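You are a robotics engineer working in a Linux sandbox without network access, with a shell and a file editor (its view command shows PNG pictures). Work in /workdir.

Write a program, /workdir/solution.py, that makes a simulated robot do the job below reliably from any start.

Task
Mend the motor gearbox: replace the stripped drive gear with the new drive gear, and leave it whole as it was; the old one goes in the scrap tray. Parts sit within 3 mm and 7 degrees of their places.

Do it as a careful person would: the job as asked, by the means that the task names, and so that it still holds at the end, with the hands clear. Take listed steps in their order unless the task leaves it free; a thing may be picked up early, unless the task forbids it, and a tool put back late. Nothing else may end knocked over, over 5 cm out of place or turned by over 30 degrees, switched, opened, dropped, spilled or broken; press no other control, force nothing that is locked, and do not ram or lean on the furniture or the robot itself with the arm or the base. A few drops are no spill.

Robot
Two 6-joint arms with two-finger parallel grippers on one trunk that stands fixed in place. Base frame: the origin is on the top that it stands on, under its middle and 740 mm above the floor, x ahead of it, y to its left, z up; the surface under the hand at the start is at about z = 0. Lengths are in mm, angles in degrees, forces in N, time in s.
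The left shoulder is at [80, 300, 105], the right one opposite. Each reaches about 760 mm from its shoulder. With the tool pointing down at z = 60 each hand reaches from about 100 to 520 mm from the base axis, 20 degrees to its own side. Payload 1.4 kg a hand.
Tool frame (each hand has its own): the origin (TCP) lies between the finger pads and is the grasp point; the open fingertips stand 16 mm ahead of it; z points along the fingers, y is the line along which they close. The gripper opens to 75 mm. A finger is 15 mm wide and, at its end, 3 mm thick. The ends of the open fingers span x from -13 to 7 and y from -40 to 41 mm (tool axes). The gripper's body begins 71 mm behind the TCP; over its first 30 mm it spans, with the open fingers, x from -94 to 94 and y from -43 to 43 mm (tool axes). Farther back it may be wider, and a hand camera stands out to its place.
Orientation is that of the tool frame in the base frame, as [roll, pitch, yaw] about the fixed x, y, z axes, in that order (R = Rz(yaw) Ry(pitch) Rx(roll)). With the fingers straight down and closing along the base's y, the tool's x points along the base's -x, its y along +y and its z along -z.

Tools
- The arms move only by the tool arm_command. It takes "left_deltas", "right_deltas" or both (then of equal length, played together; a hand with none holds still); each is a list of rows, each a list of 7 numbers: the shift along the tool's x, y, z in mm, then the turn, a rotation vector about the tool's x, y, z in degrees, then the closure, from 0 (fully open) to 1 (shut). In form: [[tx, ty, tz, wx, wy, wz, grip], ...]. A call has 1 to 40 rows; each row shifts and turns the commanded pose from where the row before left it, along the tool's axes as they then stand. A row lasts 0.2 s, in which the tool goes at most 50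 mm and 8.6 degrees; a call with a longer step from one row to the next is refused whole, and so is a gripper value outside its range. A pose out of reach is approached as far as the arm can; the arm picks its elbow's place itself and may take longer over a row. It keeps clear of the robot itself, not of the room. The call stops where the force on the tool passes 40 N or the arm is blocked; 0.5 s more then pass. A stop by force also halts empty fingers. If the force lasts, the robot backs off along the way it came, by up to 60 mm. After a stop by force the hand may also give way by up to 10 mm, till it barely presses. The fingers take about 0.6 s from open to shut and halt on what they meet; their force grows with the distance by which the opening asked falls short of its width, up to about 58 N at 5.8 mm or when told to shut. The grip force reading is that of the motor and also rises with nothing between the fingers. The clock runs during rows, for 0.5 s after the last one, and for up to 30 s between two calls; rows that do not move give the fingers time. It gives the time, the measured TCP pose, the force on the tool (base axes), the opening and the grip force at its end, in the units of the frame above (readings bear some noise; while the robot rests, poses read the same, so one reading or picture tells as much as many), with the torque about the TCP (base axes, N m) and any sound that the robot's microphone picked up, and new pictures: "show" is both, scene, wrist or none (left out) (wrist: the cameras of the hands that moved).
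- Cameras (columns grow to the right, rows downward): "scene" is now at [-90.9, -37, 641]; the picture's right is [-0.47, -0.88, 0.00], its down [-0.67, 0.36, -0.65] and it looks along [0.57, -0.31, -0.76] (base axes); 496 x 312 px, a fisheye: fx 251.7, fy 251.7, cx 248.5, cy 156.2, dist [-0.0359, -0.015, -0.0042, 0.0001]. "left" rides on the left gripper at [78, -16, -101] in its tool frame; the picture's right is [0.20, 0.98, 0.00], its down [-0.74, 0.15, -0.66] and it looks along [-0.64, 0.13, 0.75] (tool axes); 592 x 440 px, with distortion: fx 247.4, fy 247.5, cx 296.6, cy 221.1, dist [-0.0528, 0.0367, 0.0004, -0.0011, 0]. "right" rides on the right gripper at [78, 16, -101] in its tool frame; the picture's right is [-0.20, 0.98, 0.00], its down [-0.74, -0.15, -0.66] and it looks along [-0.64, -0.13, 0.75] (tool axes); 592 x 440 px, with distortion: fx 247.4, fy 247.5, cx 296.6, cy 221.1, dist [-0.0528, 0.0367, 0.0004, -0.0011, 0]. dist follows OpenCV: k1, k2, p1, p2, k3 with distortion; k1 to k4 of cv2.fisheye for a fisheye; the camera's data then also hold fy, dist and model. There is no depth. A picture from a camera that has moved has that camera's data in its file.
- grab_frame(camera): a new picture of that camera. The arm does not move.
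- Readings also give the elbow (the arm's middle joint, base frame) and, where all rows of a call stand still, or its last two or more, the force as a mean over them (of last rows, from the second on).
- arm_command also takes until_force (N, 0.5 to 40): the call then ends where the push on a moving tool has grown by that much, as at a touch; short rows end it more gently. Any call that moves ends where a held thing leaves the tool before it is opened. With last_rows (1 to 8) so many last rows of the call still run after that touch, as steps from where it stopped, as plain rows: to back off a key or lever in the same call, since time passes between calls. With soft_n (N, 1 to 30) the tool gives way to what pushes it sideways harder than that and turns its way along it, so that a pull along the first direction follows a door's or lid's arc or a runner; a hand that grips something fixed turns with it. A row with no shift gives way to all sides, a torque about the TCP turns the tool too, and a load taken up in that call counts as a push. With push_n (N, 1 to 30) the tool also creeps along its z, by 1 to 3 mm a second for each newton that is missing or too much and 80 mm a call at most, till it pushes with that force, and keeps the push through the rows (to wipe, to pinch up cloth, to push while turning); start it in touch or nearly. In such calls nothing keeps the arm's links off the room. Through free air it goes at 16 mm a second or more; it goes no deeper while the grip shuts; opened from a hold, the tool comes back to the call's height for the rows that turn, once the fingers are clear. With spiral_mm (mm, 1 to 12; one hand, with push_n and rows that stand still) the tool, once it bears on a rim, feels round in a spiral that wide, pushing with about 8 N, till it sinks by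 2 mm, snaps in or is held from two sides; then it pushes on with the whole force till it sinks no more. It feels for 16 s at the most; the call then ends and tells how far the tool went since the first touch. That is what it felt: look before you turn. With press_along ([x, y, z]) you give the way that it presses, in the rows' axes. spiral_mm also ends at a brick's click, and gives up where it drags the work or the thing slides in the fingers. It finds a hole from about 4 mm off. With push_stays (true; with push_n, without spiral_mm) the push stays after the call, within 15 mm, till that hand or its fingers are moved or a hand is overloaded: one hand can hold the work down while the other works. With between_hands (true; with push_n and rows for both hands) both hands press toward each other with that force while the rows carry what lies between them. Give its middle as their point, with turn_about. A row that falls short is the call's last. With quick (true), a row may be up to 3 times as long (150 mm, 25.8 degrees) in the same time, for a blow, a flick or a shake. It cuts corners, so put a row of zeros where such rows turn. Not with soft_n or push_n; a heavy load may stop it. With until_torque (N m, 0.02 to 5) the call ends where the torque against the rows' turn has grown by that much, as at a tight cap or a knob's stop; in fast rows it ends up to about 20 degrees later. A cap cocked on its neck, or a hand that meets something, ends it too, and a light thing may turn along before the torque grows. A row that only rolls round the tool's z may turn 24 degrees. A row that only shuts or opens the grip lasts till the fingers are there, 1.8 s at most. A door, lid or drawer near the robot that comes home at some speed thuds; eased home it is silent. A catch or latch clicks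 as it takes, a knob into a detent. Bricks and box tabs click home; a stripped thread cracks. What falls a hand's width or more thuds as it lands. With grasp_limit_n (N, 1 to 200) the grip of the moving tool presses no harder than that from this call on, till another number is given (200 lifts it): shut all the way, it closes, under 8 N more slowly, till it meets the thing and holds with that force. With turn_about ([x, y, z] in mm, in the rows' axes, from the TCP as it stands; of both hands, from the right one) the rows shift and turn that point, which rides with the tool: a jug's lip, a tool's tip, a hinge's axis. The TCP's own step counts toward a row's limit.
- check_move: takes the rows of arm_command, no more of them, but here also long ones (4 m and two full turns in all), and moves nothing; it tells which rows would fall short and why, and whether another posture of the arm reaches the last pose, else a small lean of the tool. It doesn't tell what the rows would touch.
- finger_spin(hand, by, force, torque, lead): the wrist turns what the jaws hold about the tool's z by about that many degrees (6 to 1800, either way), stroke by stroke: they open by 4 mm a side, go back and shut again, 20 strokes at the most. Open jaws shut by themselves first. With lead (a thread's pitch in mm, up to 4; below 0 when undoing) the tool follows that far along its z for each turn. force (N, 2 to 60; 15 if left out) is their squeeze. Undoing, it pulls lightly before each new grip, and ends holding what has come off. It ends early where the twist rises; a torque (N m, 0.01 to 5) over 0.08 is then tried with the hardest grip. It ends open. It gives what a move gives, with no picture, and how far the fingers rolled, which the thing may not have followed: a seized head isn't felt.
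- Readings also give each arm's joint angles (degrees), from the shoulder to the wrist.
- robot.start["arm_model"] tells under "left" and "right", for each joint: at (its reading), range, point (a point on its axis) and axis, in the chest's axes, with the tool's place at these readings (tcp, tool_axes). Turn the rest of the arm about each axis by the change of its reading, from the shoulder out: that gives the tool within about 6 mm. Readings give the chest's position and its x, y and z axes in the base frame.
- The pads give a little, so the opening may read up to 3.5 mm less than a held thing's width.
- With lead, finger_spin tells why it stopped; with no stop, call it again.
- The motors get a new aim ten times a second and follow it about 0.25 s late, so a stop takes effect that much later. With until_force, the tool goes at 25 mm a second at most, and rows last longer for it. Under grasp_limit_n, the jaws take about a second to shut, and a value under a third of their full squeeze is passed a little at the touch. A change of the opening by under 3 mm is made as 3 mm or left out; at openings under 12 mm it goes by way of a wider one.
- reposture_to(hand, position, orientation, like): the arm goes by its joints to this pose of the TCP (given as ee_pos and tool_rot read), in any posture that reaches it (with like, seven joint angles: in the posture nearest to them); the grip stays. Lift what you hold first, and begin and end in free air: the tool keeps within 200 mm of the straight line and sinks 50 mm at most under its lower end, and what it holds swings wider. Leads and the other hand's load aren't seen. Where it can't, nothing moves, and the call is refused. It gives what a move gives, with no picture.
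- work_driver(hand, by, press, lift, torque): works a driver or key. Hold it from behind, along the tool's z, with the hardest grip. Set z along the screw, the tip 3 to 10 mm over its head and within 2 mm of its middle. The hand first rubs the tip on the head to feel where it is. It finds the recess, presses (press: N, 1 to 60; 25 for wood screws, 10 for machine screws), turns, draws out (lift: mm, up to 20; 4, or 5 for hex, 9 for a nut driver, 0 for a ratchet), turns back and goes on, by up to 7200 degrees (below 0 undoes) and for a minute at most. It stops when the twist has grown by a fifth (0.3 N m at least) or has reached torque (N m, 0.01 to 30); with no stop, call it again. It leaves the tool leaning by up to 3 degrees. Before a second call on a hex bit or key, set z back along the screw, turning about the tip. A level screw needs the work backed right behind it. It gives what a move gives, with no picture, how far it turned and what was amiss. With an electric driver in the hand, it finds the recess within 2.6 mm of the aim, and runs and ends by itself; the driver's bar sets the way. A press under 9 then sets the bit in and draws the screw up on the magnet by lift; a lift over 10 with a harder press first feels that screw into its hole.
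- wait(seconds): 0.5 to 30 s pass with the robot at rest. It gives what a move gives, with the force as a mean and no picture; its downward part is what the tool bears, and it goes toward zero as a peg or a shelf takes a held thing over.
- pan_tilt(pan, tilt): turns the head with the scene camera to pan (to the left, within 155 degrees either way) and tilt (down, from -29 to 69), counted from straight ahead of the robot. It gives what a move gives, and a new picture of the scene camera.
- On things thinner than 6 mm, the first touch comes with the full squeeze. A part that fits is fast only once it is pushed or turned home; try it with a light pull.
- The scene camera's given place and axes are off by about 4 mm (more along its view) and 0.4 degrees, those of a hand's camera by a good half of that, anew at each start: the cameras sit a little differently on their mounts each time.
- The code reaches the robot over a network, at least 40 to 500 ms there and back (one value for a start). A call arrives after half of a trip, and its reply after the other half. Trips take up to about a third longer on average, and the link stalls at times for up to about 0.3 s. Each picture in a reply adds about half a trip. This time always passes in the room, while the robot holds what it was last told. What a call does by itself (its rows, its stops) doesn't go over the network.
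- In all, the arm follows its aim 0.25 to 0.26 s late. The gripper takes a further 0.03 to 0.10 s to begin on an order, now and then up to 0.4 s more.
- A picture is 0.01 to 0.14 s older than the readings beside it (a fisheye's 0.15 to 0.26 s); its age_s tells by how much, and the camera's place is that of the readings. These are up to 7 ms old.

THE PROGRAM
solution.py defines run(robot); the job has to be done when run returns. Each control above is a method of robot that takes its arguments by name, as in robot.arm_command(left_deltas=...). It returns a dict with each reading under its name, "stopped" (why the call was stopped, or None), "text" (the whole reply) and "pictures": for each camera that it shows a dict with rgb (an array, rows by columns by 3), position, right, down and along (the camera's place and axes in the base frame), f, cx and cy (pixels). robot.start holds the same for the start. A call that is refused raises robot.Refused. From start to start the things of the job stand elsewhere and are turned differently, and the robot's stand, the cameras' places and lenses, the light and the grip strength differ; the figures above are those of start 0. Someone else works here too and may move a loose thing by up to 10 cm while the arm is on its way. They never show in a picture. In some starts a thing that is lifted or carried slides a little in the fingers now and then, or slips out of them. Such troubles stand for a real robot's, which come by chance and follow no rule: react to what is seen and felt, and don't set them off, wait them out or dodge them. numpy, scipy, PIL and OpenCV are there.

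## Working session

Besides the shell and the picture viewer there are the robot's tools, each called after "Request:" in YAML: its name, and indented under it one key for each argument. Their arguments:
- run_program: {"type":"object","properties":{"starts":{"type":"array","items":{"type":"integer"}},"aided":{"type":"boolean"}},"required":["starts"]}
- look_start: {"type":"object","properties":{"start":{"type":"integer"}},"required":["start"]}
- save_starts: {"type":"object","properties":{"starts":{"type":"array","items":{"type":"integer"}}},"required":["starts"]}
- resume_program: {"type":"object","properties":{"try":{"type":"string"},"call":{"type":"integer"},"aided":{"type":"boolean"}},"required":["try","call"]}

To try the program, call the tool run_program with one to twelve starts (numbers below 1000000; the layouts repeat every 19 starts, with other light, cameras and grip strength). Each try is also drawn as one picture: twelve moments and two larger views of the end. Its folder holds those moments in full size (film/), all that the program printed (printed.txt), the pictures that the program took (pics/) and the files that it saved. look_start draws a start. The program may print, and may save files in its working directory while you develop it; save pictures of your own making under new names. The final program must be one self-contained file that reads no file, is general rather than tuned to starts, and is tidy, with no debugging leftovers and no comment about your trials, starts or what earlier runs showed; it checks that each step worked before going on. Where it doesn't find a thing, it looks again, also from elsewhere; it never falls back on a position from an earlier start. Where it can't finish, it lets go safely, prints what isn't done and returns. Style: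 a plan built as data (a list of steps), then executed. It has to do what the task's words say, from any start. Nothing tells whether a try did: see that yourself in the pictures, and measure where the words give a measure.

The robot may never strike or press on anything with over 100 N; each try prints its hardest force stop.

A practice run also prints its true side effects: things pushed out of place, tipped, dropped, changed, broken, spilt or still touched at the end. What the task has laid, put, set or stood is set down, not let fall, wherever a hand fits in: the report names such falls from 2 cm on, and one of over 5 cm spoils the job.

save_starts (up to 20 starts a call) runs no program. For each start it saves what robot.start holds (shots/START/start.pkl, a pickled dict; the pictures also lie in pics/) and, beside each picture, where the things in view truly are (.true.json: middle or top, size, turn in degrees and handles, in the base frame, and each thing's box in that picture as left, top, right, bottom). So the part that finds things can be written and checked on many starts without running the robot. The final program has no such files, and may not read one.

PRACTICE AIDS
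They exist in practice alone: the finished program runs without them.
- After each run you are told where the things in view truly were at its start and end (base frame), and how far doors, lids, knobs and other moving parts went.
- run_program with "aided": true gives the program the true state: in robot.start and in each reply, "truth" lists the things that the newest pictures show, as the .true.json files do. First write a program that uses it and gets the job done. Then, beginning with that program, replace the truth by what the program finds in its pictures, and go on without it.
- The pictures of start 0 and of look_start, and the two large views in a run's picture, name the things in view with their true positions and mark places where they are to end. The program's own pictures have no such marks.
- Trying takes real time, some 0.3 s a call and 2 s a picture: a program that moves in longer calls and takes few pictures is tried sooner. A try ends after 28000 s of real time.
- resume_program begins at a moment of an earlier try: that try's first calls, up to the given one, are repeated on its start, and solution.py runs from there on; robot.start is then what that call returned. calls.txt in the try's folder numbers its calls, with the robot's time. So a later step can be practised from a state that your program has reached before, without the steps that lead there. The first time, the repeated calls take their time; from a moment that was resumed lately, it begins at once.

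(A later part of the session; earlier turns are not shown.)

```bash
cd /workdir; cat src/j_skill.py
```

```text
# ----------------------------------------------------------------------------- skills

HELD_DOUBT = (0.7, 0.4, 0.6, 0.6, 0.8, 0.4)  # along the fingers' course, across it and up; and about these
POSTURE_DOUBT = (0.2, 0.3, 0.3, 1.5, 1.5, 1.0)  # of the joints' offsets in a posture that is new to an arm
GLANCES = ((320, 60, 0), (330, 260, 0), (380, -130, 0))  # where the head looks
SWEEP = [np.array((x, y, 0.0)) for x in (150, 310, 470) for y in range(-330, 620, 185)]  # and where the hands do
TRIES = 7


class Worker:
    """What the robot can do with the things on the bench. Each skill checks its outcome and raises Mishap."""

    def __init__(self, robot):
        self.bench = Bench(robot)
        self.planner = Planner(self.bench)
        self.exits = {}  # for a hand at its work, the direction in which it leaves and the level at which it is free
        self.parked = set()
        self.vouched = set()  # things that were missed, but then found where they had been
        self.failures = 0  # in the present step

    # ---- going about

    def look(self, arm, expected=None):
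        """Learns from a hand's picture, which must not speak against a thing that it should show."""
        self.bench.look(arm)
        for thing in expected.lineage() if expected else ():
            loose = thing.name != "rest" and not isinstance(thing.parent, Arm)
            if loose and thing not in self.vouched and self.bench.seen.get(thing, 1) < GONE:
                raise Lost(thing)

    def leave(self, arm):
        """Takes a hand straight out from its work."""
        direction, level = self.exits.get(arm, (UP, 0))
        for _ in range(3):
            short = level - arm.pose()[:3, 3] @ direction
            if short > 4:
                arm.go(shifted(arm.pose(), short * direction), pace=8 if arm.held else 15)
        self.exits.pop(arm, None)

    def park(self, arm):
        if arm not in self.parked:
            self.leave(arm)
            arm.follow(self.planner.route(arm, parking(arm)), pace=20 if arm.held else 35, look=False)
            self.parked.add(arm)

    def travel(self, arm, goal):
        if not self.bench.other(arm).offers:
            self.park(self.bench.other(arm))
        self.leave(arm)
        self.parked.discard(arm)
        arm.follow(self.planner.route(arm, goal), pace=20 if arm.held else 35)

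    def arrive(self, arm, goal, thing):
        """Travels to a pose by a thing, and judges that thing's place afresh from there."""
        self.travel(arm, goal)
        for each in thing.lineage() if thing else ():
            if each.loose():
                self.bench.belief.blur(each.block, (1.2, 1.2, 0, 0, 0, 0.6))
        self.look(arm, thing)

    def settle(self, arm, aim, within, thing):
        """Brings the tool to a pose that each new picture of a thing may correct."""
        blocked = 0
        for leeway in within * np.array((1, 1, 1.1, 1.3, 1.5, 1.7, 2)):
            goal = aim()
            if span(arm.pose(), goal) < 4 * leeway and apart(arm.pose(), goal) < leeway:
                return
            arm.go(goal, pace=12)
            blocked += apart(arm.pose(), goal) > 5.5
            if blocked > 1:
                raise Mishap(f"something is in the way of the {arm.side} hand")
            self.look(arm, thing)

    def begin(self):
        for arm in self.bench.arms:
            arm.find_mount(self.bench.rng)
        self.clear()

    def clear(self):
        for arm in sorted(self.bench.arms, key=lambda arm: arm.offers):
            self.park(arm)

    # ---- finding

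    def views_of(self, point, count):
        """Brings a free hand's camera to bear on a point from one side after another."""
        free = [arm for arm in self.bench.nearest(point) if not arm.held]
        for arm, aside in product(free, (0, 45, -45, 80, -80)):
            arm.opening = 15
            goal = self.planner.vantage(arm, point, aside) if count else None
            if goal is not None:
                self.travel(arm, goal)
                count -= 1
                yield arm

    def first_views(self, search):
        """Cameras that bear on where a thing was last seen, then on the whole table."""
        last = GLANCES[0] if search.thing.last_seen is None else search.thing.last_seen[:3, 3] * (1, 1, 0)
        if search.is_part:
            yield from (arm for arm in self.bench.arms if arm not in self.parked)
            yield from self.views_of(last + UP * 15, 1)
        for point in GLANCES[:1 if search.is_part else None]:
            self.clear()
            self.bench.head.aim_at(point)
            yield self.bench.head
        for point in sorted(SWEEP, key=lambda point: np.linalg.norm(point - last)):
            yield from self.views_of(point, 1)

    def all_views(self, search):
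        """After each first view, close views of what seems to be the thing, for as long as it seems so."""
        for camera in self.first_views(search):
            yield camera
            while (point := search.hunch()) is not None:
                for arm in self.views_of(point, 4):
                    yield arm
                    if not any(lead.score > PROMISING for lead in search.near(point, 30)):
                        break

    def find(self, thing):
        """Looks for a thing until the pictures leave no doubt."""
        search = Search(self.bench, thing)
        for camera in self.all_views(search):
            search.add(self.bench.look(camera))
            if search.settled():
                break
        if search.best(LIKELY) is None:
            raise Stuck(f"the {thing.name} was not found")
        self.bench.adopt(thing, search.best(LIKELY).pose)
        if thing.last_seen is not None and span(thing.last_seen, thing.pose()) < 8:
            self.vouched.add(thing)
        self.bench.look(camera)

    def notice(self, thing):
        """Looks with the head for a thing that only has to be kept clear of."""
        search = Search(self.bench, thing)
        for point in GLANCES:
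            if not search.settled():
                self.bench.head.aim_at(point)
                search.add(self.bench.look(self.bench.head))
        if search.settled():
            self.bench.adopt(thing, search.best(LIKELY).pose)

    def survey(self, thing):
        """Looks at a thing from close by, which also tells how the arm's readings are off."""
        point = carry(thing.pose(), UP * thing.height / 2)
        arm = self.bench.nearest(point)[0]
        for aside in (20, -20):
            goal = self.planner.vantage(arm, point, aside)
            if goal is not None:
                self.travel(arm, goal)
                self.look(arm, thing)

    # ---- taking and putting

    def seize(self, arm, part, grasp, way_out, start):
        """Comes in on a part from `start` mm along `way_out`, and grips it."""
        def aim(by):
            return shifted(part.pose() @ grasp.tool, by * way_out)

        arm.opening = arm.spread = grasp.spread
        self.arrive(arm, aim(start), part)
        self.settle(arm, partial(aim, start), 3, part)
        self.exits[arm] = way_out, aim(start)[:3, 3] @ way_out
        for short in (0, 2, 3.5):  # fingers that meet a wider part under this one try higher up
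            self.settle(arm, partial(aim, short), 1.3, part)
            arm.grip(0)
            excess = arm.width - grasp.width
            if -3.5 < excess < 2.5:
                seat = inverse(arm.pose()) @ part.pose()
                part.put(arm, shifted(seat, carry(seat, grasp.pivot[:3, 3]) * (0, -1, 0)), HELD_DOUBT, grasp.pivot)
                arm.held, arm.held_width = part, arm.width
                arm.bear(WEIGHTS[part.name])
                return
            arm.grip(arm.spread, look=False)
            if excess < 0:
                break
        raise Lost(part)

    @staticmethod
    def let_go(arm):
        arm.held = None
        arm.bear(0)
        arm.grip(arm.spread, look=False)

    def take(self, arm, part, grasp):
        """Grips a part and lifts it clear."""
        self.seize(arm, part, grasp, UP, self.planner.rise(part, part.pose(), grasp))
        self.leave(arm)
        self.look(arm)

    def hand_over(self, arm, grasp, pose):
        """Holds the part out at this pose; the other hand takes it by this grasp and stands it upright."""
        part, other = arm.held, self.bench.other(arm)
        self.travel(arm, pose @ hold_of(arm).tool)
        self.look(arm)
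        arm.offers = True
        for each in (arm, other):
            self.bench.belief.blur(each.offsets, POSTURE_DOUBT)
        self.seize(other, part, grasp, -(part.pose() @ grasp.tool)[:3, 2], BACK_OFF)
        self.exits = {arm: (-arm.pose()[:3, 2], BACK_OFF - arm.pose()[:3, 3] @ arm.pose()[:3, 2])}
        arm.offers, other.offers = False, True
        self.let_go(arm)
        self.park(arm)
        other.offers = False
        for each in (arm, other):
            self.bench.belief.blur(each.offsets, POSTURE_DOUBT)
        self.look(other)
        self.set_aside(other)
        part.lose()
        self.find(part)

    def feel(self, arm, centre, radius):
        """Rubs the held part round on the rim that it rests on, pressing lightly, for it to sink in."""
        angles = np.arange(0, 541, 30)
        radii = radius * np.minimum(1, np.minimum(angles, 540 - angles) / 90)
        poses = [shifted(centre, size * bearing(angle)) for angle, size in zip(angles, radii)]
        arm.play(arm.through(poses)[1:], press=WEIGHTS[arm.held.name] + 1.5)

    def lower(self, arm, aim, within, home):
        """Lowers the held part to a pose, feeling for the way where it is held up; `home` presses it down there."""
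        press = WEIGHTS[arm.held.name] + 1.5
        arm.go(aim(), pace=5, press=press * home)
        for radius in (0, 2, 3, 4.5, 6, None):
            self.bench.look(arm, slides=radius != 0)
            high = arm.pose()[2, 3] - aim()[2, 3]
            if high < within:
                return
            if radius == 0:
                arm.go(aim(), pace=5, press=press)
            elif radius:
                self.feel(arm, above(aim(), high - 1), radius)
        raise Mishap(f"the {arm.held.name} stays {high:.0f} mm high")

    @staticmethod
    def snap_in(arm):
        """Pushes the held part straight down, ever harder, till it is heard to snap in."""
        joints, press = arm.joints, 6
        while not arm.snapped and arm.force[2] < 32 and press < 46:
            press += 4
            arm.play([joints] * 3, press=(press - 2, press, press), look=False)
        arm.play([joints] * 8, press=np.linspace(press, 3, 8), look=False)
        if not arm.snapped:
            raise Mishap(f"the {arm.held.name} does not snap in")

    def put(self, arm, parent, seat):
        """Sets the held part down, lets go and makes sure that it stays."""
        part = arm.held
        socket, rise = socket_of(part, parent), self.planner.rise(part, pose_of(parent) @ seat, hold_of(arm))
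        first, *stops = [stop - seat[2, 3] for stop in socket.stops] if socket else [8]

        def aim(height):
            return above(pose_of(parent) @ seat, height) @ hold_of(arm).tool

        self.arrive(arm, aim(rise), parent)
        self.exits[arm], arm.snapped = (UP, aim(rise)[2, 3]), False
        self.settle(arm, partial(aim, first), 0.9 if socket else 3, parent)
        for stop in stops:
            self.lower(arm, partial(aim, stop), 2.5, False)
        self.lower(arm, partial(aim, 0), 3 if socket else 7, True)
        if socket and socket.snaps:
            self.snap_in(arm)
        where = inverse(pose_of(parent)) @ part.pose()
        part.strayed = False
        if socket:
            self.bench.mount(part, parent)
            part.seat = seat
        elif lean_of(seat) < 1:
            part.put(parent, upright(*where[:2, 3], heading(where[:3, 0]), seat[2, 3]), flat(1.2, 1.5 * (part.name == "cover")))
        else:
            part.lose()
        self.let_go(arm)
        self.leave(arm)
        if part.known():
            self.look(arm, part)
        else:
            self.find(part)

    def set_aside(self, arm):
        for _, *arguments in Errand(self.planner, arm.held, None).asides(arm, hold_of(arm)):
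            return self.put(*arguments)
        raise Stuck(f"there is no place for the {arm.held.name}")

    def move(self, part, target):
        """Takes a part to its target: by way of the table or the other hand where no single grasp will do."""
        for _ in range(12):
            if part.parent is target and not part.strayed:
                return
            steps = list(islice(Errand(self.planner, part, target).steps(), 1 + 2 * self.failures))
            if not steps:
                break
            skill, *arguments = steps[-1]
            getattr(self, skill)(*arguments)
        if target.name != "tray" or isinstance(part.parent, Arm) or self.bench.floors(part.centre(part.pose())[None])[0][0] is not target:
            raise Stuck(f"the {part.name} cannot be brought to the {target.name}")

    def confirm(self, part, target):
        """Looks once more that a part is on its target."""
        self.survey(part)
        self.move(part, target)

    # ---- mishaps

    def free_hands(self):
        """Takes both hands out from their work; one that has lost its part opens first."""
        for arm in self.bench.arms:
            if arm.slipped() and arm.held.parent is arm:
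                arm.held.lose()
            if arm.held and arm.held.parent is not arm:
                self.let_go(arm)
        for arm in self.bench.arms:
            self.leave(arm)
        if any(arm.offers for arm in self.bench.arms):
            self.clear()
        for arm in self.bench.arms:
            arm.offers = False

    def regain(self, mishap):
        """After a mishap: finds what is missing, and sets a part that would not go in aside to be taken anew."""
        things = self.bench.things
        if isinstance(mishap, Lost) and not isinstance(mishap.thing.parent, Arm):
            mishap.thing.lose()
        self.free_hands()
        for name in (*FIXTURES, *STANCES):
            if things[name].seat is None and things[name].last_seen is not None:
                self.find(things[name])
        for arm in self.bench.arms:
            if arm.held and not isinstance(mishap, Lost):
                self.set_aside(arm)

    def perform(self, skill, names):
        """Does one step of the plan, trying again after each mishap."""
        mishap, self.vouched = None, set()
        for self.failures in range(TRIES):
            try:
                if mishap:
                    self.regain(mishap)
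                return getattr(self, skill)(*(self.bench.things[name] for name in names))
            except Mishap as error:
                print(f"{skill} {' to '.join(names)}: {error}")
                mishap = error
        raise Stuck(mishap)

    def give_up(self):
        """Sets down what is held, and takes the hands clear."""
        for _ in range(3):
            try:
                self.free_hands()
                for arm in self.bench.arms:
                    if arm.held:
                        self.set_aside(arm)
                return self.clear()
            except (Mishap, Stuck) as error:
                print(f"letting go: {error}")
```

```bash
cd /workdir; cat dev/mk.sh dev/mkc.sh dev/vz.py dev/lf.py dev/dbg.py; ls dev
```

```text
#!/bin/bash
cd /workdir; cat src/[a-z]_*.py dev/dbg.py dev/${1:-main}.py > solution.py; python -m py_compile solution.py
#!/bin/bash
# mkc.sh LAST 'odds expression of part, to'
cd /workdir/dev; (cat main.py chaos_tail.py; echo "LAST = $1"; echo "def ODDS(part, to): return $2") > chaos.py; ./mk.sh chaos
import sys,os,glob
src=''.join(open(f).read() for f in sorted(glob.glob('/workdir/src/[a-z]_*.py')))+open('/workdir/dev/dbg.py').read()
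exec(compile(src,'src','exec'))
from ld import load
def campose(p):
    return frame(p['position'],Rotation.from_matrix(np.array([p['right'],p['down'],p['along']]).T).as_matrix())
def toolpose(r,side): return frame(r[side+'_ee_pos'],Rotation.from_euler('xyz',r[side+'_tool_rot'],degrees=True).as_matrix())
def tile(ims,cols,out):
    h=max(i.shape[0] for i in ims); w=max(i.shape[1] for i in ims)
    ims=[np.pad(i,((0,h-i.shape[0]),(0,w-i.shape[1]),(0,0))) for i in ims]
    while len(ims)%cols: ims.append(np.zeros_like(ims[0]))
    cv2.imwrite(out,np.vstack([np.hstack(ims[i:i+cols]) for i in range(0,len(ims),cols)]))
class Fake:
    def __init__(s,n): s.start=pickle.load(open(f'/workdir/shots/{n}/start.pkl','rb'))
def logs(run):
    out=[]
    with open(f'/workdir/runs/{run}/log.pkl','rb') as f:
        while True:
            try: out.append(pickle.load(f))
            except EOFError: return out
from pl import *
def case(n,name,target,c,yaw,gone):
    S=Sim(n); T=S.T; B=S.B; part=T[name]
    for g in gone: S.move(T[g[0]],T[g[1]])
    for a in B.arms: S.goto(a,parking(a),False); S.W.parked.add(a)
    part.lose(); pose=upright(0,0,yaw)@STANCES[name][1].pose(); pose=shifted(pose,np.r_[c,0]-part.centre(pose)*(1,1,0)); B.adopt(part,pose); S.out=['']
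    return S,part,T[target]
if __name__=='__main__':
  for a in ((12,'armature','rest',(498,346),97,[('coil','board')]),(13,'coil','board',(467,208),44,[])):
    S,part,target=case(*a); print(part.centre(part.pose()), S.T['easel'].pose()[:2,3], heading(part.pose()[:3,2]))
    st,foot=footing(part.name,part.pose())
    for arm in S.B.arms[:1]:
      for grip in st.grips:
        for pitch in (*st.pitches,36,30):
          row=[]
          for course in (0,180):
            g=grasp_of(st,grip,course,pitch,10); pose=part.pose(); poses=[above(pose@g.tool,h) for h in np.linspace(0,S.P.rise(part,pose,g),5)]; balls=placed(arm.balls(g.spread),poses)
            row.append((round(wrap(course_of(poses[0])-arm.polar(pose[:3,3])[0])),round(S.P.room(arm,balls,part,0)),round((balls[:,2]-balls[:,3]).min()),arm.joints_for(poses[0],margin=2) is not None))
          print(grip,pitch,row)
    try: S.move(part,target)
    except Mishap as m: S.out.append('FAIL '+str(m))
    print(S.out)
# ---- development only
import pickle, time, re
np.set_printoptions(suppress=True, linewidth=200, precision=2)
LOGF = None
def say(*a):
    with open('notes.txt', 'a') as f: print(*a, file=f)
def keep(tag, item):
    with open('log.pkl', 'ab') as f: pickle.dump((tag, item), f)
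class Spy:
    def __init__(s, robot): s._r = robot; s.start = robot.start; s.Refused = robot.Refused; s.n = 0; s.last = robot.start; s.truth = {}; s._t(robot.start)
    def _t(s, r):
        for t in r.get('truth', []): s.truth[t['name']] = t
    def __getattr__(s, k):
        f = getattr(s._r, k)
        def call(**kw):
            r = f(**kw); s.n += 1; s.last = r; s._t(r)
            rows = kw.get('left_deltas') or kw.get('right_deltas') or []
            heard = [l for l in r['text'].split('\n') if 'heard' in l]
            side = 'right' if 'right_deltas' in kw else 'left'
            say(f'  #{s.n} {k} {len(rows)}', {a: b for a, b in kw.items() if 'deltas' not in a and b != 'none'}, 't', r.get('time_s'), side, r.get(side + '_ee_pos'), 'F', r.get(side + '_contact_force'), 'w', r.get(side + '_grip_width'), r.get(side + '_grasp_force'), r.get('stopped') or '',
                [l for l in r['text'].split('\n') if not re.match(r'(left|right)_|time_s|chest|head pan', l)][:6] if r.get('stopped') or 'reach' in r['text'] or 'spiral_mm' in kw else '', *heard)
            if heard: print('#%d' % s.n, *heard)
            return r
        return call
def overlay(pic, edges, sc=2, flip=True):
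    im = cv2.resize(np.ascontiguousarray(pic['rgb'][:, :, ::-1]), None, fx=sc, fy=sc, interpolation=cv2.INTER_CUBIC)
    miss = getattr(edges, 'miss', np.zeros(len(edges.pixels))); worth = getattr(edges, 'worth', np.ones(len(edges.pixels)))
    for p, m, w in zip(edges.pixels, miss, worth):
        c = (0, 255, 0) if abs(m) < 1 and w > 0.25 else (255, 0, 255)
        q = np.round((p + 0.5) * sc - 0.5).astype(int); k = 2 if sc >= 2 else 1
        if 0 <= q[0] < im.shape[1] and 0 <= q[1] < im.shape[0]: im[q[1]:q[1] + k, q[0]:q[0] + k] = c
    return np.ascontiguousarray(im[::-1, ::-1]) if flip and pic['model'] != 'fisheye' else im
ba.py
ba1.pkl
ba1.py
base.py
bl.py
chaos.py
chaos_tail.py
crop.py
d1.py
dbg.py
dd.py
e1.py
e2.py
e3.py
e4.py
e5.py
e6.py
e7.py
e8.py
ea.py
ed.py
fh.py
fing.py
fs.py
fv.py
fx.py
geo.py
grid.py
h1.py
h2.py
hv.py
k2.py
kin.py
ld.py
lf.py
main.py
mk.sh
mkc.sh
mont.py
pl.py
pr.py
st.py
sx.py
t.py
tones.py
tp.py
unpack.py
vz.py
```

```bash
cd /workdir; cat dev/pl.py dev/ed.py dev/fh.py; cat dev/chaos*.py 2>/dev/null | head -80
```

```text
# offline: plan the whole job on the true layouts
from vz import *
import json
N={'case':'drill gear case','board':'strip-down board','spares':'spares board','tray':'scrap tray'}
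def truth(n): return {t['name']:t for f in glob.glob(f'/workdir/shots/{n}/pics/*.true.json') for t in json.load(open(f))['things']}
class Sim:
    handed=False
    def __init__(s,n):
        s.W=Worker(Fake(n)); s.B=s.W.bench; s.P=s.W.planner; s.T=s.B.things; tr=truth(n); s.out=[]; s.worst=999
        for a in s.B.arms: s.goto(a,parking(a),False); s.W.parked.add(a)
        s.worst=999; s.out=[]
        s.ok=all(v in tr for v in N.values())
        if not s.ok: return
        for k,v in N.items(): s.T[k].put(None,upright(*tr[v]['centre'][:2],tr[v]['yaw']),flat(1,1))
        e=tr['gearbox leaflet']; s.T['easel'].put(None,upright(*e['centre'][:2],e['yaw'])@frame((0,-96,0)),flat(1,1))
    def goto(s,arm,goal,other=True):
        o=s.B.other(arm); P=s.P
        if other and o not in s.W.parked and not o.offers: s.goto(o,parking(o),False); s.W.parked.add(o)
        s.W.parked.discard(arm)
        path=P.route(arm,goal); poses=[arm.pose(joints=j) for j in path]; r=P.room(arm,placed(P.load(arm),poses)); s.worst=min(s.worst,r)
        if r<3: s.out.append('<room %.0f ends %.0f %.0f>'%(r,P.room(arm,placed(P.load(arm),[arm.pose()])),P.room(arm,placed(P.load(arm),[goal]))))
        arm.joints=path[-1]; return max(p[2,3] for p in poses)
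    def hold(s,arm,part,g): part.put(arm,inverse(g.tool),HELD_DOUBT,g.pivot); arm.held=part; arm.spread=g.spread; arm.width=arm.held_width=g.width; arm.opening=0
    def move(s,part,target):
        P=s.P
        for _ in range(10):
            if part.parent is target and not part.strayed: return True
            t0=time.time(); step=next(Errand(P,part,None).asides(part.parent,hold_of(part.parent)) if s.handed else Errand(P,part,target).steps(),None); s.handed=False; dt=time.time()-t0
            if step is None: raise Mishap('no way '+part.name)
            sk,arm,*a=step; f=lambda t:'%s%d/%d/p%d'%(arm.side[0].upper(),arm.polar(t[:3,3])[1],wrap(course_of(t)-arm.polar(t[:3,3])[0]),round(np.degrees(np.arctan2(-t[2,2],-t[2,0]))))
            if sk=='take':
                g=a[1]; arm.opening=arm.width=g.spread; src=part.pose(); s.goto(arm,above(src@g.tool,P.rise(part,src,g))); s.hold(arm,part,g); s.out.append(part.name[:5]+' '+f(src@g.tool))
            elif sk=='put':
                to,seat=a; g=hold_of(arm); dst=pose_of(to)@seat; z=s.goto(arm,above(dst@g.tool,P.rise(part,dst,g))); s.out[-1]+='>'+f(dst@g.tool)+' z%d'%z+('' if to is target else ' VIA %s'%(to.name if to else 'table'))
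                part.put(to,seat,flat(1)); arm.held=None; arm.width=arm.opening=g.spread; part.strayed=False
                if lean_of(seat)>1:
                    s.out[-1]+=' DUMP%d'%lean_of(seat)
                    if part.height<60 and abs(lean_of(seat)-90)>18: s.B.adopt(part,upright(*seat[:2,3])@STANCES[part.name][0 if lean_of(seat)<90 or part.name!='ratchet' else 2].pose())
                    else:
                        st,foot=footing(part.name,part.turned(seat,UP*heading(-seat[2,:2])) if part.name!='cover' else seat); s.B.adopt(part,upright(*foot[:2,3],heading(foot[:3,0]))@st.pose())
            else:
                g,pose=a; o=s.B.other(arm); mine=hold_of(arm); s.goto(arm,pose@mine.tool); arm.offers=True; o.opening=o.width=g.spread; s.goto(o,pose@g.backed(BACK_OFF)); o.joints=o.joints_for(pose@g.tool)
                s.out[-1]+=' HAND %s %s ang%d p%d'%(arm.joints.round(),o.joints.round(),np.degrees(np.arccos(mine.tool[:3,2]@g.tool[:3,2])),np.degrees(np.arcsin(-g.tool[2,2])))
                s.handed=True; s.hold(o,part,g); arm.held=None; arm.offers=False; o.offers=True; arm.width=arm.opening=mine.spread; arm.joints=arm.joints_for(pose@mine.backed(BACK_OFF)); s.goto(arm,parking(arm)); s.W.parked.add(arm); o.offers=False
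            if dt>3: s.out[-1]+=' (%.0fs)'%dt
        raise Mishap('loop '+part.name)
if __name__=='__main__':
  for n in map(int,sys.argv[1:]):
    t0=time.time(); S=Sim(n); T=S.T
    if not S.ok: print(n,'missing'); continue
    try:
      for skill,*names in PLAN:
        if skill in('survey','confirm'):
            th=T[names[0]]; point=carry(th.pose(),UP*th.height/2); arm=S.B.nearest(point)[0]
            for aside in (20,-20):
                g=S.P.vantage(arm,point,aside)
                if g is None: S.out.append('NOVANT '+th.name)
                else: S.goto(arm,g)
        if skill=='move': S.move(T[names[0]],T[names[1]])
    except Mishap as m: S.out.append('FAIL '+str(m))
    print(n,'%.0fs room %.0f'%(time.time()-t0,S.worst),' | '.join(S.out),flush=True)
def sub(f,a,b):
    f='/workdir/src/'+f; s=open(f).read(); assert s.count(a)==1,(f,a,s.count(a)); open(f,'w').write(s.replace(a,b))
def between(f,a,b,new):
    f='/workdir/src/'+f; s=open(f).read(); assert s.count(a)==1,(f,a,s.count(a)); i=s.index(a); j=s.index(b,i+1) if b else len(s); open(f,'w').write(s[:i]+new+s[j:])
# offline: how often does a fit of the case and the held part go wrong?  python fh.py [variant files...]
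from vz import *
TN = {'case': 'drill gear case','coil': 'field coil', 'armature': 'armature', 'cover': 'gear cover','bearing': 'ball bearing', 'ratchet': 'hammer ratchet', 'spacer': 'spindle spacer', 'old gear': 'stripped drive gear', 'new gear': 'drive gear'}
def cases():
    if os.path.exists('/tmp/fh.pkl'): return pickle.load(open('/tmp/fh.pkl','rb'))
    out=[]
    for run in sorted(glob.glob('/workdir/runs/016_*')):
        seen=set()
        for tag,d in logs(os.path.basename(run)):
            if tag!='look' or d['side']=='scene' or 'case' not in d['things']: continue
            held=[k for k,(p,par) in d['things'].items() if par==d['side']]
            if not held or TN[held[0]] not in d['truth']: continue
            k=held[0]; p=d['things'][k][0]; c=d['things']['case'][0]
            phase=d['n']>100 and k!='old gear'
            if np.linalg.norm((p-c)[:2,3])<20 and phase and (k,p[2,3]//25) not in seen:
                seen.add((k,p[2,3]//25)); d['run']=os.path.basename(run); d['held']=k; out.append(d)
    pickle.dump(out,open('/tmp/fh.pkl','wb')); return out
class FArm(Arm):
    def __init__(s,d,belief):
        s.side=d['side']; s.mount=d['mount']; s.width=d['width']; s.tool=d['eye']@inverse(d['mount']); s.belief=belief; s.offers=False
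        s.picture=dict(d['pic'],rgb=cv2.imdecode(d['pic']['rgb'],1)); s.block=belief.add((0.8,0.8,0.8,0.2,0.2,0.2))
    def blocks(s): return s.block
    def pose(s,state=None): return s.tool@nudge((s.belief.mean if state is None else state)[s.block])
F=Fake(0)
def trial(d,seed):
    B=Bench(F); B.rng=np.random.default_rng(seed); rng=np.random.default_rng(seed+1000*d['n']); a=FArm(d,B.belief); T=B.things; k=d['held']
    tr=lambda n: np.array(d['truth'][TN[n]]['centre'])
    for n,(p,par) in d['things'].items():
        if par==d['side']: T[n].put(a,inverse(a.tool)@p,(0.6,0.6,0.6,0.6,0.6,0.4)); a.held=T[n]
        elif par in d['things']:
            if socket_of(T[n],T[par]): B.mount(T[n],T[par])
            else: T[n].put(T[par],inverse(d['things'][par][0])@p,flat(0.4))
        else: T[n].put(None,p,flat(0.5,0.2))
    hp=d['things'][k][0]; off=(carry(hp,UP*T[k].height/2)-tr(k))[:2]
    T['case'].put(None,upright(*(tr('case')[:2]+off),heading(d['things']['case'][0][:3,0])),flat(1.3,0.7))
    for blk in (a.block,T['case'].block,T[k].block): B.belief.mean[blk]+=0.8*rng.standard_normal(6)*np.sqrt(np.diag(B.belief.cov)[blk])
    for t in (T['case'],T[k]): t.seat=t.pose() if t.parent is None else t.seat_on(a); B.belief.mean[t.block]=0
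    a.tool=a.pose(); B.belief.mean[a.block]=0
    B.look(a)
    e=(T['case'].pose()[:3,3]-carry(T[k].pose(),UP*T[k].height/2)-tr('case')+tr(k))[:2]
    return np.linalg.norm(e),B.seen.get(T['case'],np.nan),B,a
if __name__=='__main__':
    for f in sys.argv[2:]: exec(open(f).read())
    C=cases(); part=int(sys.argv[1]); t0=time.time(); R=[]
    for d in C[::2] if part==0 else C[1::2]:
        R.append((d['run'],d['n'],d['held'],*trial(d,0)[:2]))
    e=np.array([r[3] for r in R]); print(sys.argv[1:],len(e),'median %.2f rms %.2f >1.8: %d >2.5: %d'%(np.median(e),np.sqrt((e**2).mean()),(e>1.8).sum(),(e>2.5).sum()),'found %.2f'%np.nanmean([r[4] for r in R]),'%.0fs'%(time.time()-t0))
    print('   ',' '.join('%s/%d/%s:%.1f(%.2f)'%(r[0][9:],r[1],r[2][:4],r[3],r[4]) for r in R if r[3]>2.2))
TN = {'case': 'drill gear case', 'board': 'strip-down board', 'spares': 'spares board', 'tray': 'scrap tray', 'coil': 'field coil', 'armature': 'armature', 'cover': 'gear cover',
      'bearing': 'ball bearing', 'ratchet': 'hammer ratchet', 'spacer': 'spindle spacer', 'old gear': 'stripped drive gear', 'new gear': 'drive gear'}
SPY = None
def pname(p): return getattr(p, 'name', getattr(p, 'side', None))
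_look = Bench.look
def look(s, camera, **k):
    t0 = time.process_time(); arm = isinstance(camera, Arm); before = camera.eye(); bp = camera.pose() if arm else before
    view = _look(s, camera, **k)
    err = ''
    for t in SPY.last.get('truth', []):
        for k, v in TN.items():
            th = s.things[k]
            if v == t['name'] and th.known() and (th is camera.held or th is FOCUS[0] or th is FOCUS[1]):
                p = th.pose(); c = carry(p, UP * (th.height / 2 if k in STANCES else t['centre'][2]))
                err += ' %s%s t%s/%.1f' % (k, (c - t['centre']).round(1), t['tilt'], lean_of(p))
    say('LOOK', SPY.n, pname(camera) or 'head', '%.1fs' % (time.process_time() - t0), ' '.join('%s %.2f' % (t.name, f) for t, f in s.seen.items()), 'moved', gap_between(bp, camera.pose() if arm else camera.eye()).round(1),
        'held %s' % s.belief.mean[camera.held.block].round(1) if camera.held else '', 'ERR' + err if err else '')
    im = camera.picture['rgb'][:, :, ::-1]
    if view.scene:
        e = sight(view, *zip(*view.scene))
        if len(e.body): e.miss, e.worth = e.match(view, 0.8)
        im = overlay(camera.picture, e, 2)
    cv2.imwrite('v%03d%s.jpg' % (SPY.n, '' if arm else 'h'), im, [cv2.IMWRITE_JPEG_QUALITY, 70])
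    keep('look', dict(n=SPY.n, side=pname(camera) or 'scene', pic={k: (cv2.imencode('.jpg', v, [cv2.IMWRITE_JPEG_QUALITY, 95])[1] if k == 'rgb' else v) for k, v in camera.picture.items()}, eye=camera.eye(), truth=dict(SPY.truth),
                      **(dict(mount=camera.mount, width=camera.width, joints=camera.joints) if arm else {}),
                      things={t.name: (t.pose(), pname(t.parent)) for t in s.known()}))
    return view
Bench.look = look
FOCUS = [None, None]
def traced(cls, name, after=None, loud=False):
    f = getattr(cls, name)
    def g(s, *a, **k):
        label = [pname(x) if isinstance(x, (Thing, Arm)) else x for x in a if isinstance(x, (Thing, Arm, int, float, bool, str))]
        if name == 'take': FOCUS[:] = a[1], a[1].lineage()[0]
        if name == 'put': FOCUS[:] = a[0].held, a[1].lineage()[0] if a[1] else None
        if name == 'find': FOCUS[:] = a[0], None
        say('>>', name, *label, '#%d' % SPY.n); t0 = time.process_time()
        try: r = f(s, *a, **k)
        except (Mishap, Stuck) as m:
            say('!!', name, *label, m)
            if not getattr(m, 'told', 0): m.told = 1; print('#%d' % SPY.n, name, *label, '-', m)
            raise
        if after: say('<<', name, after(s, r, *a), '%.0fs' % (time.process_time() - t0))
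        if loud and loud(s, r, *a): print('#%d' % SPY.n, name, *label, after(s, r, *a) if after else '')
        return r
    setattr(cls, name, g)
def where(th): return (th.centre(th.pose()).round(), 'lean %.0f' % lean_of(th.pose()), 'yaw %.0f' % heading(th.pose()[:3, 0]), pname(th.parent)) if th.known() else None
for n_ in ('move', 'take', 'seize', 'survey', 'park', 'regain', 'give_up'): traced(Worker, n_)
traced(Worker, 'feel', loud=lambda *a: True)
traced(Worker, 'hand_over', loud=lambda *a: True)
traced(Worker, 'put', lambda s, r, arm, parent, seat: (pname(parent), seat[:3, 3].round(), round(lean_of(seat))), loud=lambda s, r, arm, parent, seat: parent is None)
traced(Worker, 'find', lambda s, r, th: where(th), loud=lambda s, r, th: th.last_seen is not None)
traced(Worker, 'notice', lambda s, r, th: where(th), loud=lambda s, r, th: not th.known())
traced(Worker, 'settle', lambda s, r, arm, aim, *a: gap_between(aim(), arm.pose()).round(1))
traced(Worker, 'lower', lambda s, r, arm, aim, *a: gap_between(aim(), arm.pose()).round(1))
traced(Search, 'add', lambda s, r, *a: [(l.centre.round().tolist(), round(lean_of(l.pose)), round(l.score, 1), l.witnesses) for l in s.leads])
traced(Arm, 'find_mount', lambda s, r, *a: r, loud=lambda s, r, *a: not r)
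_run = run
def run(robot):
    global SPY
    SPY = Spy(robot)
    _run(SPY)
    print('calls', SPY.n, 'time', SPY.last.get('time_s'), 'cpu %.0f' % time.process_time())
# ---- practice only: lets parts fall on their way, to try the recovery
DROP = {'due': set(), 'armed': False}
_travel = Worker.travel
def travel(s, arm, goal):
    if arm.held and arm.held.name in DROP['due']:
        if not s.bench.other(arm).offers: s.park(s.bench.other(arm))
        DROP['armed'] = True
    return _travel(s, arm, goal)
Worker.travel = travel
_send = Arm.send
def send(s, aims, look):
    if not (DROP['armed'] and s.held and len(aims) > 12): return _send(s, aims, look)
    DROP['armed'] = False; DROP['due'].discard(s.held.name); k = int(CH.integers(3, min(len(aims) - 5, 36))); real = s.robot
    class Open:
        Refused = real.Refused
        def arm_command(_, **kw):
            for row in kw[s.side + '_deltas'][k:]: row[6] = 0
```

```bash
cd /workdir/runs; for n in 48 49 50 51 52 55 57; do echo "=== $n"; cat 021_start$n/printed.txt | cut -c1-220 | tail -32; done
```

```text
=== 48
   FAILED spacer board the spacer cannot be brought to the board [388.0, 463.0, 13.0] 0
#100 DROP new gear at [337.  -6. 140.]
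#101 put left case - the new gear slipped from the fingers
move new gear to case: the new gear slipped from the fingers
#104 find new gear (array([326.,   7.,  26.]), 'lean 27', 'yaw 121', None)
#116 feel left 2 
   OK new gear case 26 calls
#131 put left case - the ratchet is not where it was
move ratchet to case: the ratchet is not where it was
#132 find ratchet (array([360., 161.,  83.]), 'lean 8', 'yaw 50', None)
#156 put left case - the bearing is not where it was
move bearing to case: the bearing is not where it was
#157 find bearing (array([360., 161.,  92.]), 'lean 3', 'yaw 172', None)
#168 put left case - the bearing is not where it was
move bearing to case: the bearing is not where it was
#169 find bearing (array([360., 162.,  93.]), 'lean 1', 'yaw -103', None)
#181 put left case - the bearing is not where it was
move bearing to case: the bearing is not where it was
#182 find bearing (array([360., 161.,  92.]), 'lean 1', 'yaw -144', None)
#195 put left case - the bearing is not where it was
move bearing to case: the bearing is not where it was
#196 find bearing (array([360., 161.,  92.]), 'lean 1', 'yaw 125', None)
#213 put left case - the bearing is not where it was
move bearing to case: the bearing is not where it was
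#214 find bearing (array([360., 162.,  92.]), 'lean 2', 'yaw -95', None)
#229 put left case - the bearing is not where it was
move bearing to case: the bearing is not where it was
#230 find bearing (array([359., 161.,  93.]), 'lean 1', 'yaw 39', None)
#244 put left case - the bearing is not where it was
move bearing to case: the bearing is not where it was
   FAILED bearing case the bearing is not where it was [359.0, 158.0, 91.0] 0
calls 245 time 1131.0 cpu 521
=== 49
move new gear to case: the new gear slipped from the fingers
#161 find new gear (array([ 290., -204.,    9.]), 'lean 0', 'yaw 46', None)
   OK new gear case 42 calls
#209 DROP bearing at [383. 201. 155.]
#210 heard: thud
#210 put left case - the bearing slipped from the fingers
move bearing to case: the bearing slipped from the fingers
#213 find bearing (array([365., 228.,   8.]), 'lean 23', 'yaw -90', None)
   OK bearing case 21 calls
#245 heard: snap
#253 DROP armature at [381. 290. 258.]
#254 heard: thud
#254 put left case - the armature slipped from the fingers
move armature to case: the armature slipped from the fingers
#258 find armature (array([400., 294.,  23.]), 'lean 102', 'yaw -156', None)
#270 find armature (array([195., -11.,  17.]), 'lean 90', 'yaw -12', None)
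#270 put left (None, array([130., -35.,  17.]), 90)
#294 take left armature - the armature slipped from the fingers
move armature to case: the armature slipped from the fingers
#297 find armature (array([326., 369.,  79.]), 'lean 0', 'yaw -91', 'rest')
   OK armature case 77 calls
#331 DROP coil at [416. 240. 283.]
#332 heard: thud
#332 put left case - the coil slipped from the fingers
move coil to case: the coil slipped from the fingers
#336 find coil (array([427., 247.,  30.]), 'lean 4', 'yaw -172', None)
   OK coil case 24 calls
#351 survey old gear - the old gear is not where it was
confirm old gear to tray: the old gear is not where it was
#376 find old gear - the old gear was not found
   FAILED old gear tray the old gear was not found [403.0, 147.0, 73.0] 0
calls 377 time 1860.6 cpu 968
=== 50
#120 DROP ratchet at [354. 189. 158.]
#121 put left case - the ratchet slipped from the fingers
move ratchet to case: the ratchet slipped from the fingers
#124 find ratchet (array([370., 181.,  19.]), 'lean 180', 'yaw 110', None)
#147 put right (None, array([202.,   0.,   0.]), 0)
#149 find ratchet (array([203.,   2.,   4.]), 'lean 0', 'yaw -78', None)
#149 hand_over left 
   OK ratchet case 46 calls
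#167 DROP bearing at [375. 170. 167.]
#168 heard: thud
#168 put left case - the bearing slipped from the fingers
move bearing to case: the bearing slipped from the fingers
#171 find bearing (array([395., 211.,   4.]), 'lean 0', 'yaw -8', None)
#187 put left case - the bearing is not where it was
move bearing to case: the bearing is not where it was
#188 find bearing (array([362., 119.,  92.]), 'lean 1', 'yaw 111', None)
#201 put left case - the bearing is not where it was
move bearing to case: the bearing is not where it was
#202 find bearing (array([363., 120.,  92.]), 'lean 3', 'yaw 143', None)
#216 put left case - the bearing is not where it was
move bearing to case: the bearing is not where it was
#217 find bearing (array([363., 119.,  92.]), 'lean 3', 'yaw 144', None)
#228 put left case - the bearing is not where it was
move bearing to case: the bearing is not where it was
#229 find bearing (array([363., 119.,  92.]), 'lean 2', 'yaw 148', None)
#240 put left case - the bearing is not where it was
move bearing to case: the bearing is not where it was
#241 find bearing (array([363., 120.,  92.]), 'lean 3', 'yaw -147', None)
#253 put left case - the bearing is not where it was
move bearing to case: the bearing is not where it was
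   FAILED bearing case the bearing is not where it was [362.0, 119.0, 91.0] 180
calls 254 time 1340.6 cpu 684
=== 51
   FAILED spacer case the spacer cannot be brought to the case [336.0, 262.0, 13.0] 180
#145 DROP ratchet at [392. 390. 175.]
#146 heard: thud
#146 put left case - the ratchet slipped from the fingers
move ratchet to case: the ratchet slipped from the fingers
#149 find ratchet (array([391., 403.,  13.]), 'lean 0', 'yaw -4', None)
#162 put left case - the ratchet is not where it was
move ratchet to case: the ratchet is not where it was
#163 find ratchet (array([366., 121.,  84.]), 'lean 4', 'yaw 89', None)
   OK ratchet case 35 calls
#193 put left case - the bearing is not where it was
move bearing to case: the bearing is not where it was
#194 find bearing (array([366., 121.,  91.]), 'lean 2', 'yaw 154', None)
#207 put left case - the bearing is not where it was
move bearing to case: the bearing is not where it was
#208 find bearing (array([366., 121.,  91.]), 'lean 1', 'yaw -120', None)
#218 put left case - the bearing is not where it was
move bearing to case: the bearing is not where it was
#219 find bearing (array([366., 121.,  91.]), 'lean 1', 'yaw 165', None)
#231 put left case - the bearing is not where it was
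move bearing to case: the bearing is not where it was
#232 find bearing (array([365., 121.,  92.]), 'lean 1', 'yaw 37', None)
#249 put left case - the bearing is not where it was
move bearing to case: the bearing is not where it was
#250 find bearing (array([366., 121.,  91.]), 'lean 0', 'yaw 101', None)
#266 put left case - the bearing is not where it was
move bearing to case: the bearing is not where it was
#267 find bearing (array([366., 121.,  92.]), 'lean 1', 'yaw -55', None)
#279 put left case - the bearing is not where it was
move bearing to case: the bearing is not where it was
   FAILED bearing case the bearing is not where it was [364.0, 120.0, 91.0] 0
calls 280 time 1321.8 cpu 621
=== 52
move ratchet to case: something is in the way of the left hand
#198 settle left 1.3 ratchet - something is in the way of the left hand
move ratchet to case: something is in the way of the left hand
#205 settle left 1.3 ratchet - something is in the way of the left hand
move ratchet to case: something is in the way of the left hand
#212 settle left 1.3 ratchet - something is in the way of the left hand
move ratchet to case: something is in the way of the left hand
   FAILED ratchet case something is in the way of the left hand [366.0, 234.0, 5.0] 180
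#245 DROP cover at [383. 189. 192.]
#246 heard: thud
#246 put left case - the cover slipped from the fingers
move cover to case: the cover slipped from the fingers
#250 find cover (array([355., 217.,  27.]), 'lean 9', 'yaw -35', None)
#265 heard: snap
   OK cover case 30 calls
#275 DROP armature at [419. 164. 253.]
#276 heard: thud
#276 put left case - the armature slipped from the fingers
move armature to case: the armature slipped from the fingers
#312 find armature - the armature was not found
   FAILED armature case the armature was not found [527.0, 195.0, 17.0] 90
#319 DROP coil at [434. 153. 252.]
#320 heard: thud
#320 put left case - the coil slipped from the fingers
move coil to case: the coil slipped from the fingers
#325 find coil (array([487., 202.,  27.]), 'lean 90', 'yaw -4', None)
#328 settle left 1.3 coil - the coil is not where it was
move coil to case: the coil is not where it was
#331 find coil (array([487., 202.,  27.]), 'lean 90', 'yaw -2', None)
#341 put left (None, array([202.,   0.,   0.]), 0)
   OK coil case 46 calls
calls 363 time 1964.3 cpu 1291
=== 55
#132 heard: thud
#132 put left case - the ratchet slipped from the fingers
move ratchet to case: the ratchet slipped from the fingers
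#135 find ratchet (array([256., 425.,  13.]), 'lean 0', 'yaw 59', None)
   OK ratchet case 21 calls
#150 DROP bearing at [322. 511. 153.]
#151 heard: thud
#151 put left case - the bearing slipped from the fingers
move bearing to case: the bearing slipped from the fingers
#154 find bearing (array([324., 513.,  15.]), 'lean 42', 'yaw -131', None)
#154 move bearing case - the bearing cannot be brought to the case
   FAILED bearing case the bearing cannot be brought to the case [324.0, 508.0, 13.0] 0
#161 DROP cover at [323. 295. 164.]
#162 heard: thud
#162 put left case - the cover slipped from the fingers
move cover to case: the cover slipped from the fingers
#169 find cover (array([314., 297.,  31.]), 'lean 16', 'yaw 29', None)
#171 settle left 1.3 cover - the cover is not where it was
move cover to case: the cover is not where it was
#178 find cover (array([319., 279.,  28.]), 'lean 90', 'yaw 3', None)
#196 put right (None, array([202.,   0.,   0.]), 0)
#198 find cover (array([201.,  -2.,  24.]), 'lean 0', 'yaw -116', None)
#198 hand_over left 
#214 heard: snap
   OK cover case 62 calls
#235 DROP coil at [244. 546. 221.]
#236 heard: thud
#236 put left case - the coil slipped from the fingers
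move coil to case: the coil slipped from the fingers
#240 find coil (array([241., 540.,  35.]), 'lean 0', 'yaw -116', None)
   OK coil case 23 calls
calls 258 time 1194.6 cpu 648
=== 57
#102 DROP new gear at [370.  36. 162.]
#103 heard: thud
#103 put left case - the new gear slipped from the fingers
move new gear to case: the new gear slipped from the fingers
#107 find new gear (array([377.,  -8.,  11.]), 'lean 18', 'yaw 73', None)
   OK new gear case 26 calls
#128 DROP ratchet at [281. 318. 145.]
#129 heard: thud
#129 put left case - the ratchet slipped from the fingers
move ratchet to case: the ratchet slipped from the fingers
#132 find ratchet (array([280., 321.,  13.]), 'lean 0', 'yaw 37', None)
   OK ratchet case 21 calls
#148 DROP bearing at [311. 305. 151.]
#149 heard: thud
#149 put left case - the bearing slipped from the fingers
move bearing to case: the bearing slipped from the fingers
#152 find bearing (array([311., 307.,  13.]), 'lean 0', 'yaw 115', None)
#166 put left case - the bearing is not where it was
move bearing to case: the bearing is not where it was
#167 find bearing (array([361., 120.,  91.]), 'lean 1', 'yaw -172', None)
#180 put left case - the bearing is not where it was
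move bearing to case: the bearing is not where it was
#181 find bearing (array([362., 121.,  92.]), 'lean 1', 'yaw -83', None)
   OK bearing case 51 calls
#211 heard: snap
#237 DROP coil at [338. 432. 278.]
#238 heard: thud
#238 put left case - the coil slipped from the fingers
move coil to case: the coil slipped from the fingers
#243 find coil (array([280., 646.,  26.]), 'lean 0', 'yaw 60', None)
   OK coil case 30 calls
calls 266 time 1160.5 cpu 554
```

```bash
cd /workdir; cat dev/chaos_tail.py; cat dev/pr.py | head -40
```

```text
# ---- practice only: lets parts fall on their way, to try the recovery
DROP = {'due': set(), 'armed': False}
_travel = Worker.travel
def travel(s, arm, goal):
    if arm.held and arm.held.name in DROP['due']:
        if not s.bench.other(arm).offers: s.park(s.bench.other(arm))
        DROP['armed'] = True
    return _travel(s, arm, goal)
Worker.travel = travel
_send = Arm.send
def send(s, aims, look):
    if not (DROP['armed'] and s.held and len(aims) > 12): return _send(s, aims, look)
    DROP['armed'] = False; DROP['due'].discard(s.held.name); k = int(CH.integers(3, min(len(aims) - 5, 36))); real = s.robot
    class Open:
        Refused = real.Refused
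        def arm_command(_, **kw):
            for row in kw[s.side + '_deltas'][k:]: row[6] = 0
            return real.arm_command(**kw)
    s.robot = Open(); print('#%d DROP' % SPY.n, s.held.name, 'at', aims[k][:3, 3].round())
    try: return _send(s, aims[:k + 3], False)
    finally: s.robot = real
Arm.send = send
def run(robot):
    global SPY, CH
    SPY = Spy(robot); CH = np.random.default_rng(int(abs(robot.start['pictures']['scene']['position'][0]) * 1000)); w = Worker(SPY); gone = set()
    for number, (skill, *names) in enumerate(PLAN):
        if gone & set(names): continue
        if number >= LAST: break
        DROP['due'] = {names[0]} if skill == 'move' and CH.random() < ODDS(names[0], names[1]) else set(); n0 = SPY.n; due = bool(DROP['due'])
        try:
            w.perform(skill, names)
            if due: print('   OK', *names, SPY.n - n0, 'calls')
        except Stuck as reason:
            t = SPY.truth.get(TN[names[0]], {}); print('   FAILED', *names, reason, t.get('centre'), t.get('tilt')); w.give_up()
            if skill != 'move' or w.bench.things[names[0]].parent is w.bench.things['case']: break
            gone.add(names[0])
            if not w.bench.things[names[0]].known(): w.bench.things[names[0]].put(None, upright(3000, 0), flat(1))
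    print('calls', SPY.n, 'time', SPY.last.get('time_s'), 'cpu %.0f' % time.process_time())
# offline: plan the recovery from the recorded drops
from pl import *
D=pickle.load(open('/tmp/drops.pkl','rb')); TP={**pickle.load(open('/tmp/tp0.pkl','rb')),**pickle.load(open('/tmp/tp1.pkl','rb'))}
for n in map(int,sys.argv[1:]):
    S=Sim(n); T=S.T; B=S.B
    for skill,*names in PLAN:
        if skill!='move': continue
        part,target=T[names[0]],T[names[1]]; old=(part.parent,part.seat); js=[a.joints for a in B.arms]; pk=set(S.W.parked)
        for i,d in enumerate(D):
            if d['start']!=n or d['name']!=part.name or i not in TP: continue
            part.lose(); Se=Search(B,part)
            if not Se.plausible(TP[i]): continue
            for a in B.arms: a.joints=a.joints_for(parking(a)); S.W.parked.add(a)
            B.adopt(part,TP[i]); S.out=['']; t0=time.time(); pp=part.pose()
            try: S.move(part,target)
            except Mishap as m: S.out.append('FAIL '+str(m))
            print(n,i,part.name,'->',target.name,part.centre(pp).round(),'%.0f'%lean_of(pp),'%.0fs'%(time.time()-t0),' | '.join(S.out),flush=True)
        for a,j in zip(B.arms,js): a.held=None; a.offers=False; a.joints=j; a.width=a.opening=40
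        S.W.parked=pk; part.put(*old,flat(1)); part.strayed=False
        S.move(part,target)
```

```bash
cd /workdir/runs; grep -n "cannot be brought\|<< find spacer\|<< find bearing" 021_start48/notes.txt 021_start50/notes.txt 021_start51/notes.txt 021_start55/notes.txt 021_start57/notes.txt | cut -c1-200 | head -40; head -12 021_start48/printed.txt 021_start50/printed.txt 021_start51/printed.txt 021_start57/printed.txt 021_start52/printed.txt | cut -c1-200
```

```text
021_start48/notes.txt:290:!! move spacer board the spacer cannot be brought to the board
021_start50/notes.txt:328:!! move spacer board the spacer cannot be brought to the board
021_start51/notes.txt:462:!! move spacer case the spacer cannot be brought to the case
021_start55/notes.txt:543:!! move bearing case the bearing cannot be brought to the case
021_start57/notes.txt:310:!! move spacer board the spacer cannot be brought to the board
==> 021_start48/printed.txt <==
#46 heard: pop
#76 DROP spacer at [383. 483. 149.]
#77 heard: thud
#77 put left board - the spacer slipped from the fingers
move spacer to board: the spacer slipped from the fingers
#80 find spacer (array([389., 467.,  13.]), 'lean 7', 'yaw 176', None)
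#80 move spacer board - the spacer cannot be brought to the board
   FAILED spacer board the spacer cannot be brought to the board [388.0, 463.0, 13.0] 0
#100 DROP new gear at [337.  -6. 140.]
#101 put left case - the new gear slipped from the fingers
move new gear to case: the new gear slipped from the fingers
#104 find new gear (array([326.,   7.,  26.]), 'lean 27', 'yaw 121', None)

==> 021_start50/printed.txt <==
#46 heard: pop
#76 DROP spacer at [361. 433. 192.]
#77 heard: thud
#77 put left board - the spacer slipped from the fingers
move spacer to board: the spacer slipped from the fingers
#89 find spacer (array([344., 566.,  18.]), 'lean 96', 'yaw 14', None)
#89 move spacer board - the spacer cannot be brought to the board
   FAILED spacer board the spacer cannot be brought to the board [356.0, 416.0, 13.0] 180
#120 DROP ratchet at [354. 189. 158.]
#121 put left case - the ratchet slipped from the fingers
move ratchet to case: the ratchet slipped from the fingers
#124 find ratchet (array([370., 181.,  19.]), 'lean 180', 'yaw 110', None)

==> 021_start51/printed.txt <==
#51 heard: pop
#107 DROP new gear at [369.   9. 164.]
#108 heard: thud
#108 put left case - the new gear slipped from the fingers
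move new gear to case: the new gear slipped from the fingers
#112 find new gear (array([373.,   2.,  12.]), 'lean 21', 'yaw 81', None)
   OK new gear case 28 calls
#135 DROP spacer at [357. 244. 183.]
#136 heard: thud
#136 put left case - the spacer slipped from the fingers
move spacer to case: the spacer slipped from the fingers
#139 find spacer (array([338., 262.,  13.]), 'lean 17', 'yaw 141', None)

==> 021_start57/printed.txt <==
#48 heard: pop
#78 DROP spacer at [337. 438. 162.]
#79 heard: thud
#79 put left board - the spacer slipped from the fingers
move spacer to board: the spacer slipped from the fingers
#85 find spacer (array([347., 432.,  26.]), 'lean 22', 'yaw 165', None)
#85 move spacer board - the spacer cannot be brought to the board
   FAILED spacer board the spacer cannot be brought to the board [344.0, 432.0, 29.0] 0
#102 DROP new gear at [370.  36. 162.]
#103 heard: thud
#103 put left case - the new gear slipped from the fingers
move new gear to case: the new gear slipped from the fingers

==> 021_start52/printed.txt <==
#51 heard: pop
#85 DROP spacer at [348. 461. 109.]
#86 heard: thud
#86 put left board - the spacer slipped from the fingers
move spacer to board: the spacer slipped from the fingers
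#89 find spacer (array([348., 464.,  13.]), 'lean 0', 'yaw -36', None)
   OK spacer board 20 calls
#106 DROP old gear at [415.  95. 178.]
#107 put right tray - the old gear slipped from the fingers
move old gear to tray: the old gear slipped from the fingers
#111 find old gear (array([471.,  34.,   5.]), 'lean 0', 'yaw 1', None)
   OK old gear tray 25 calls
```

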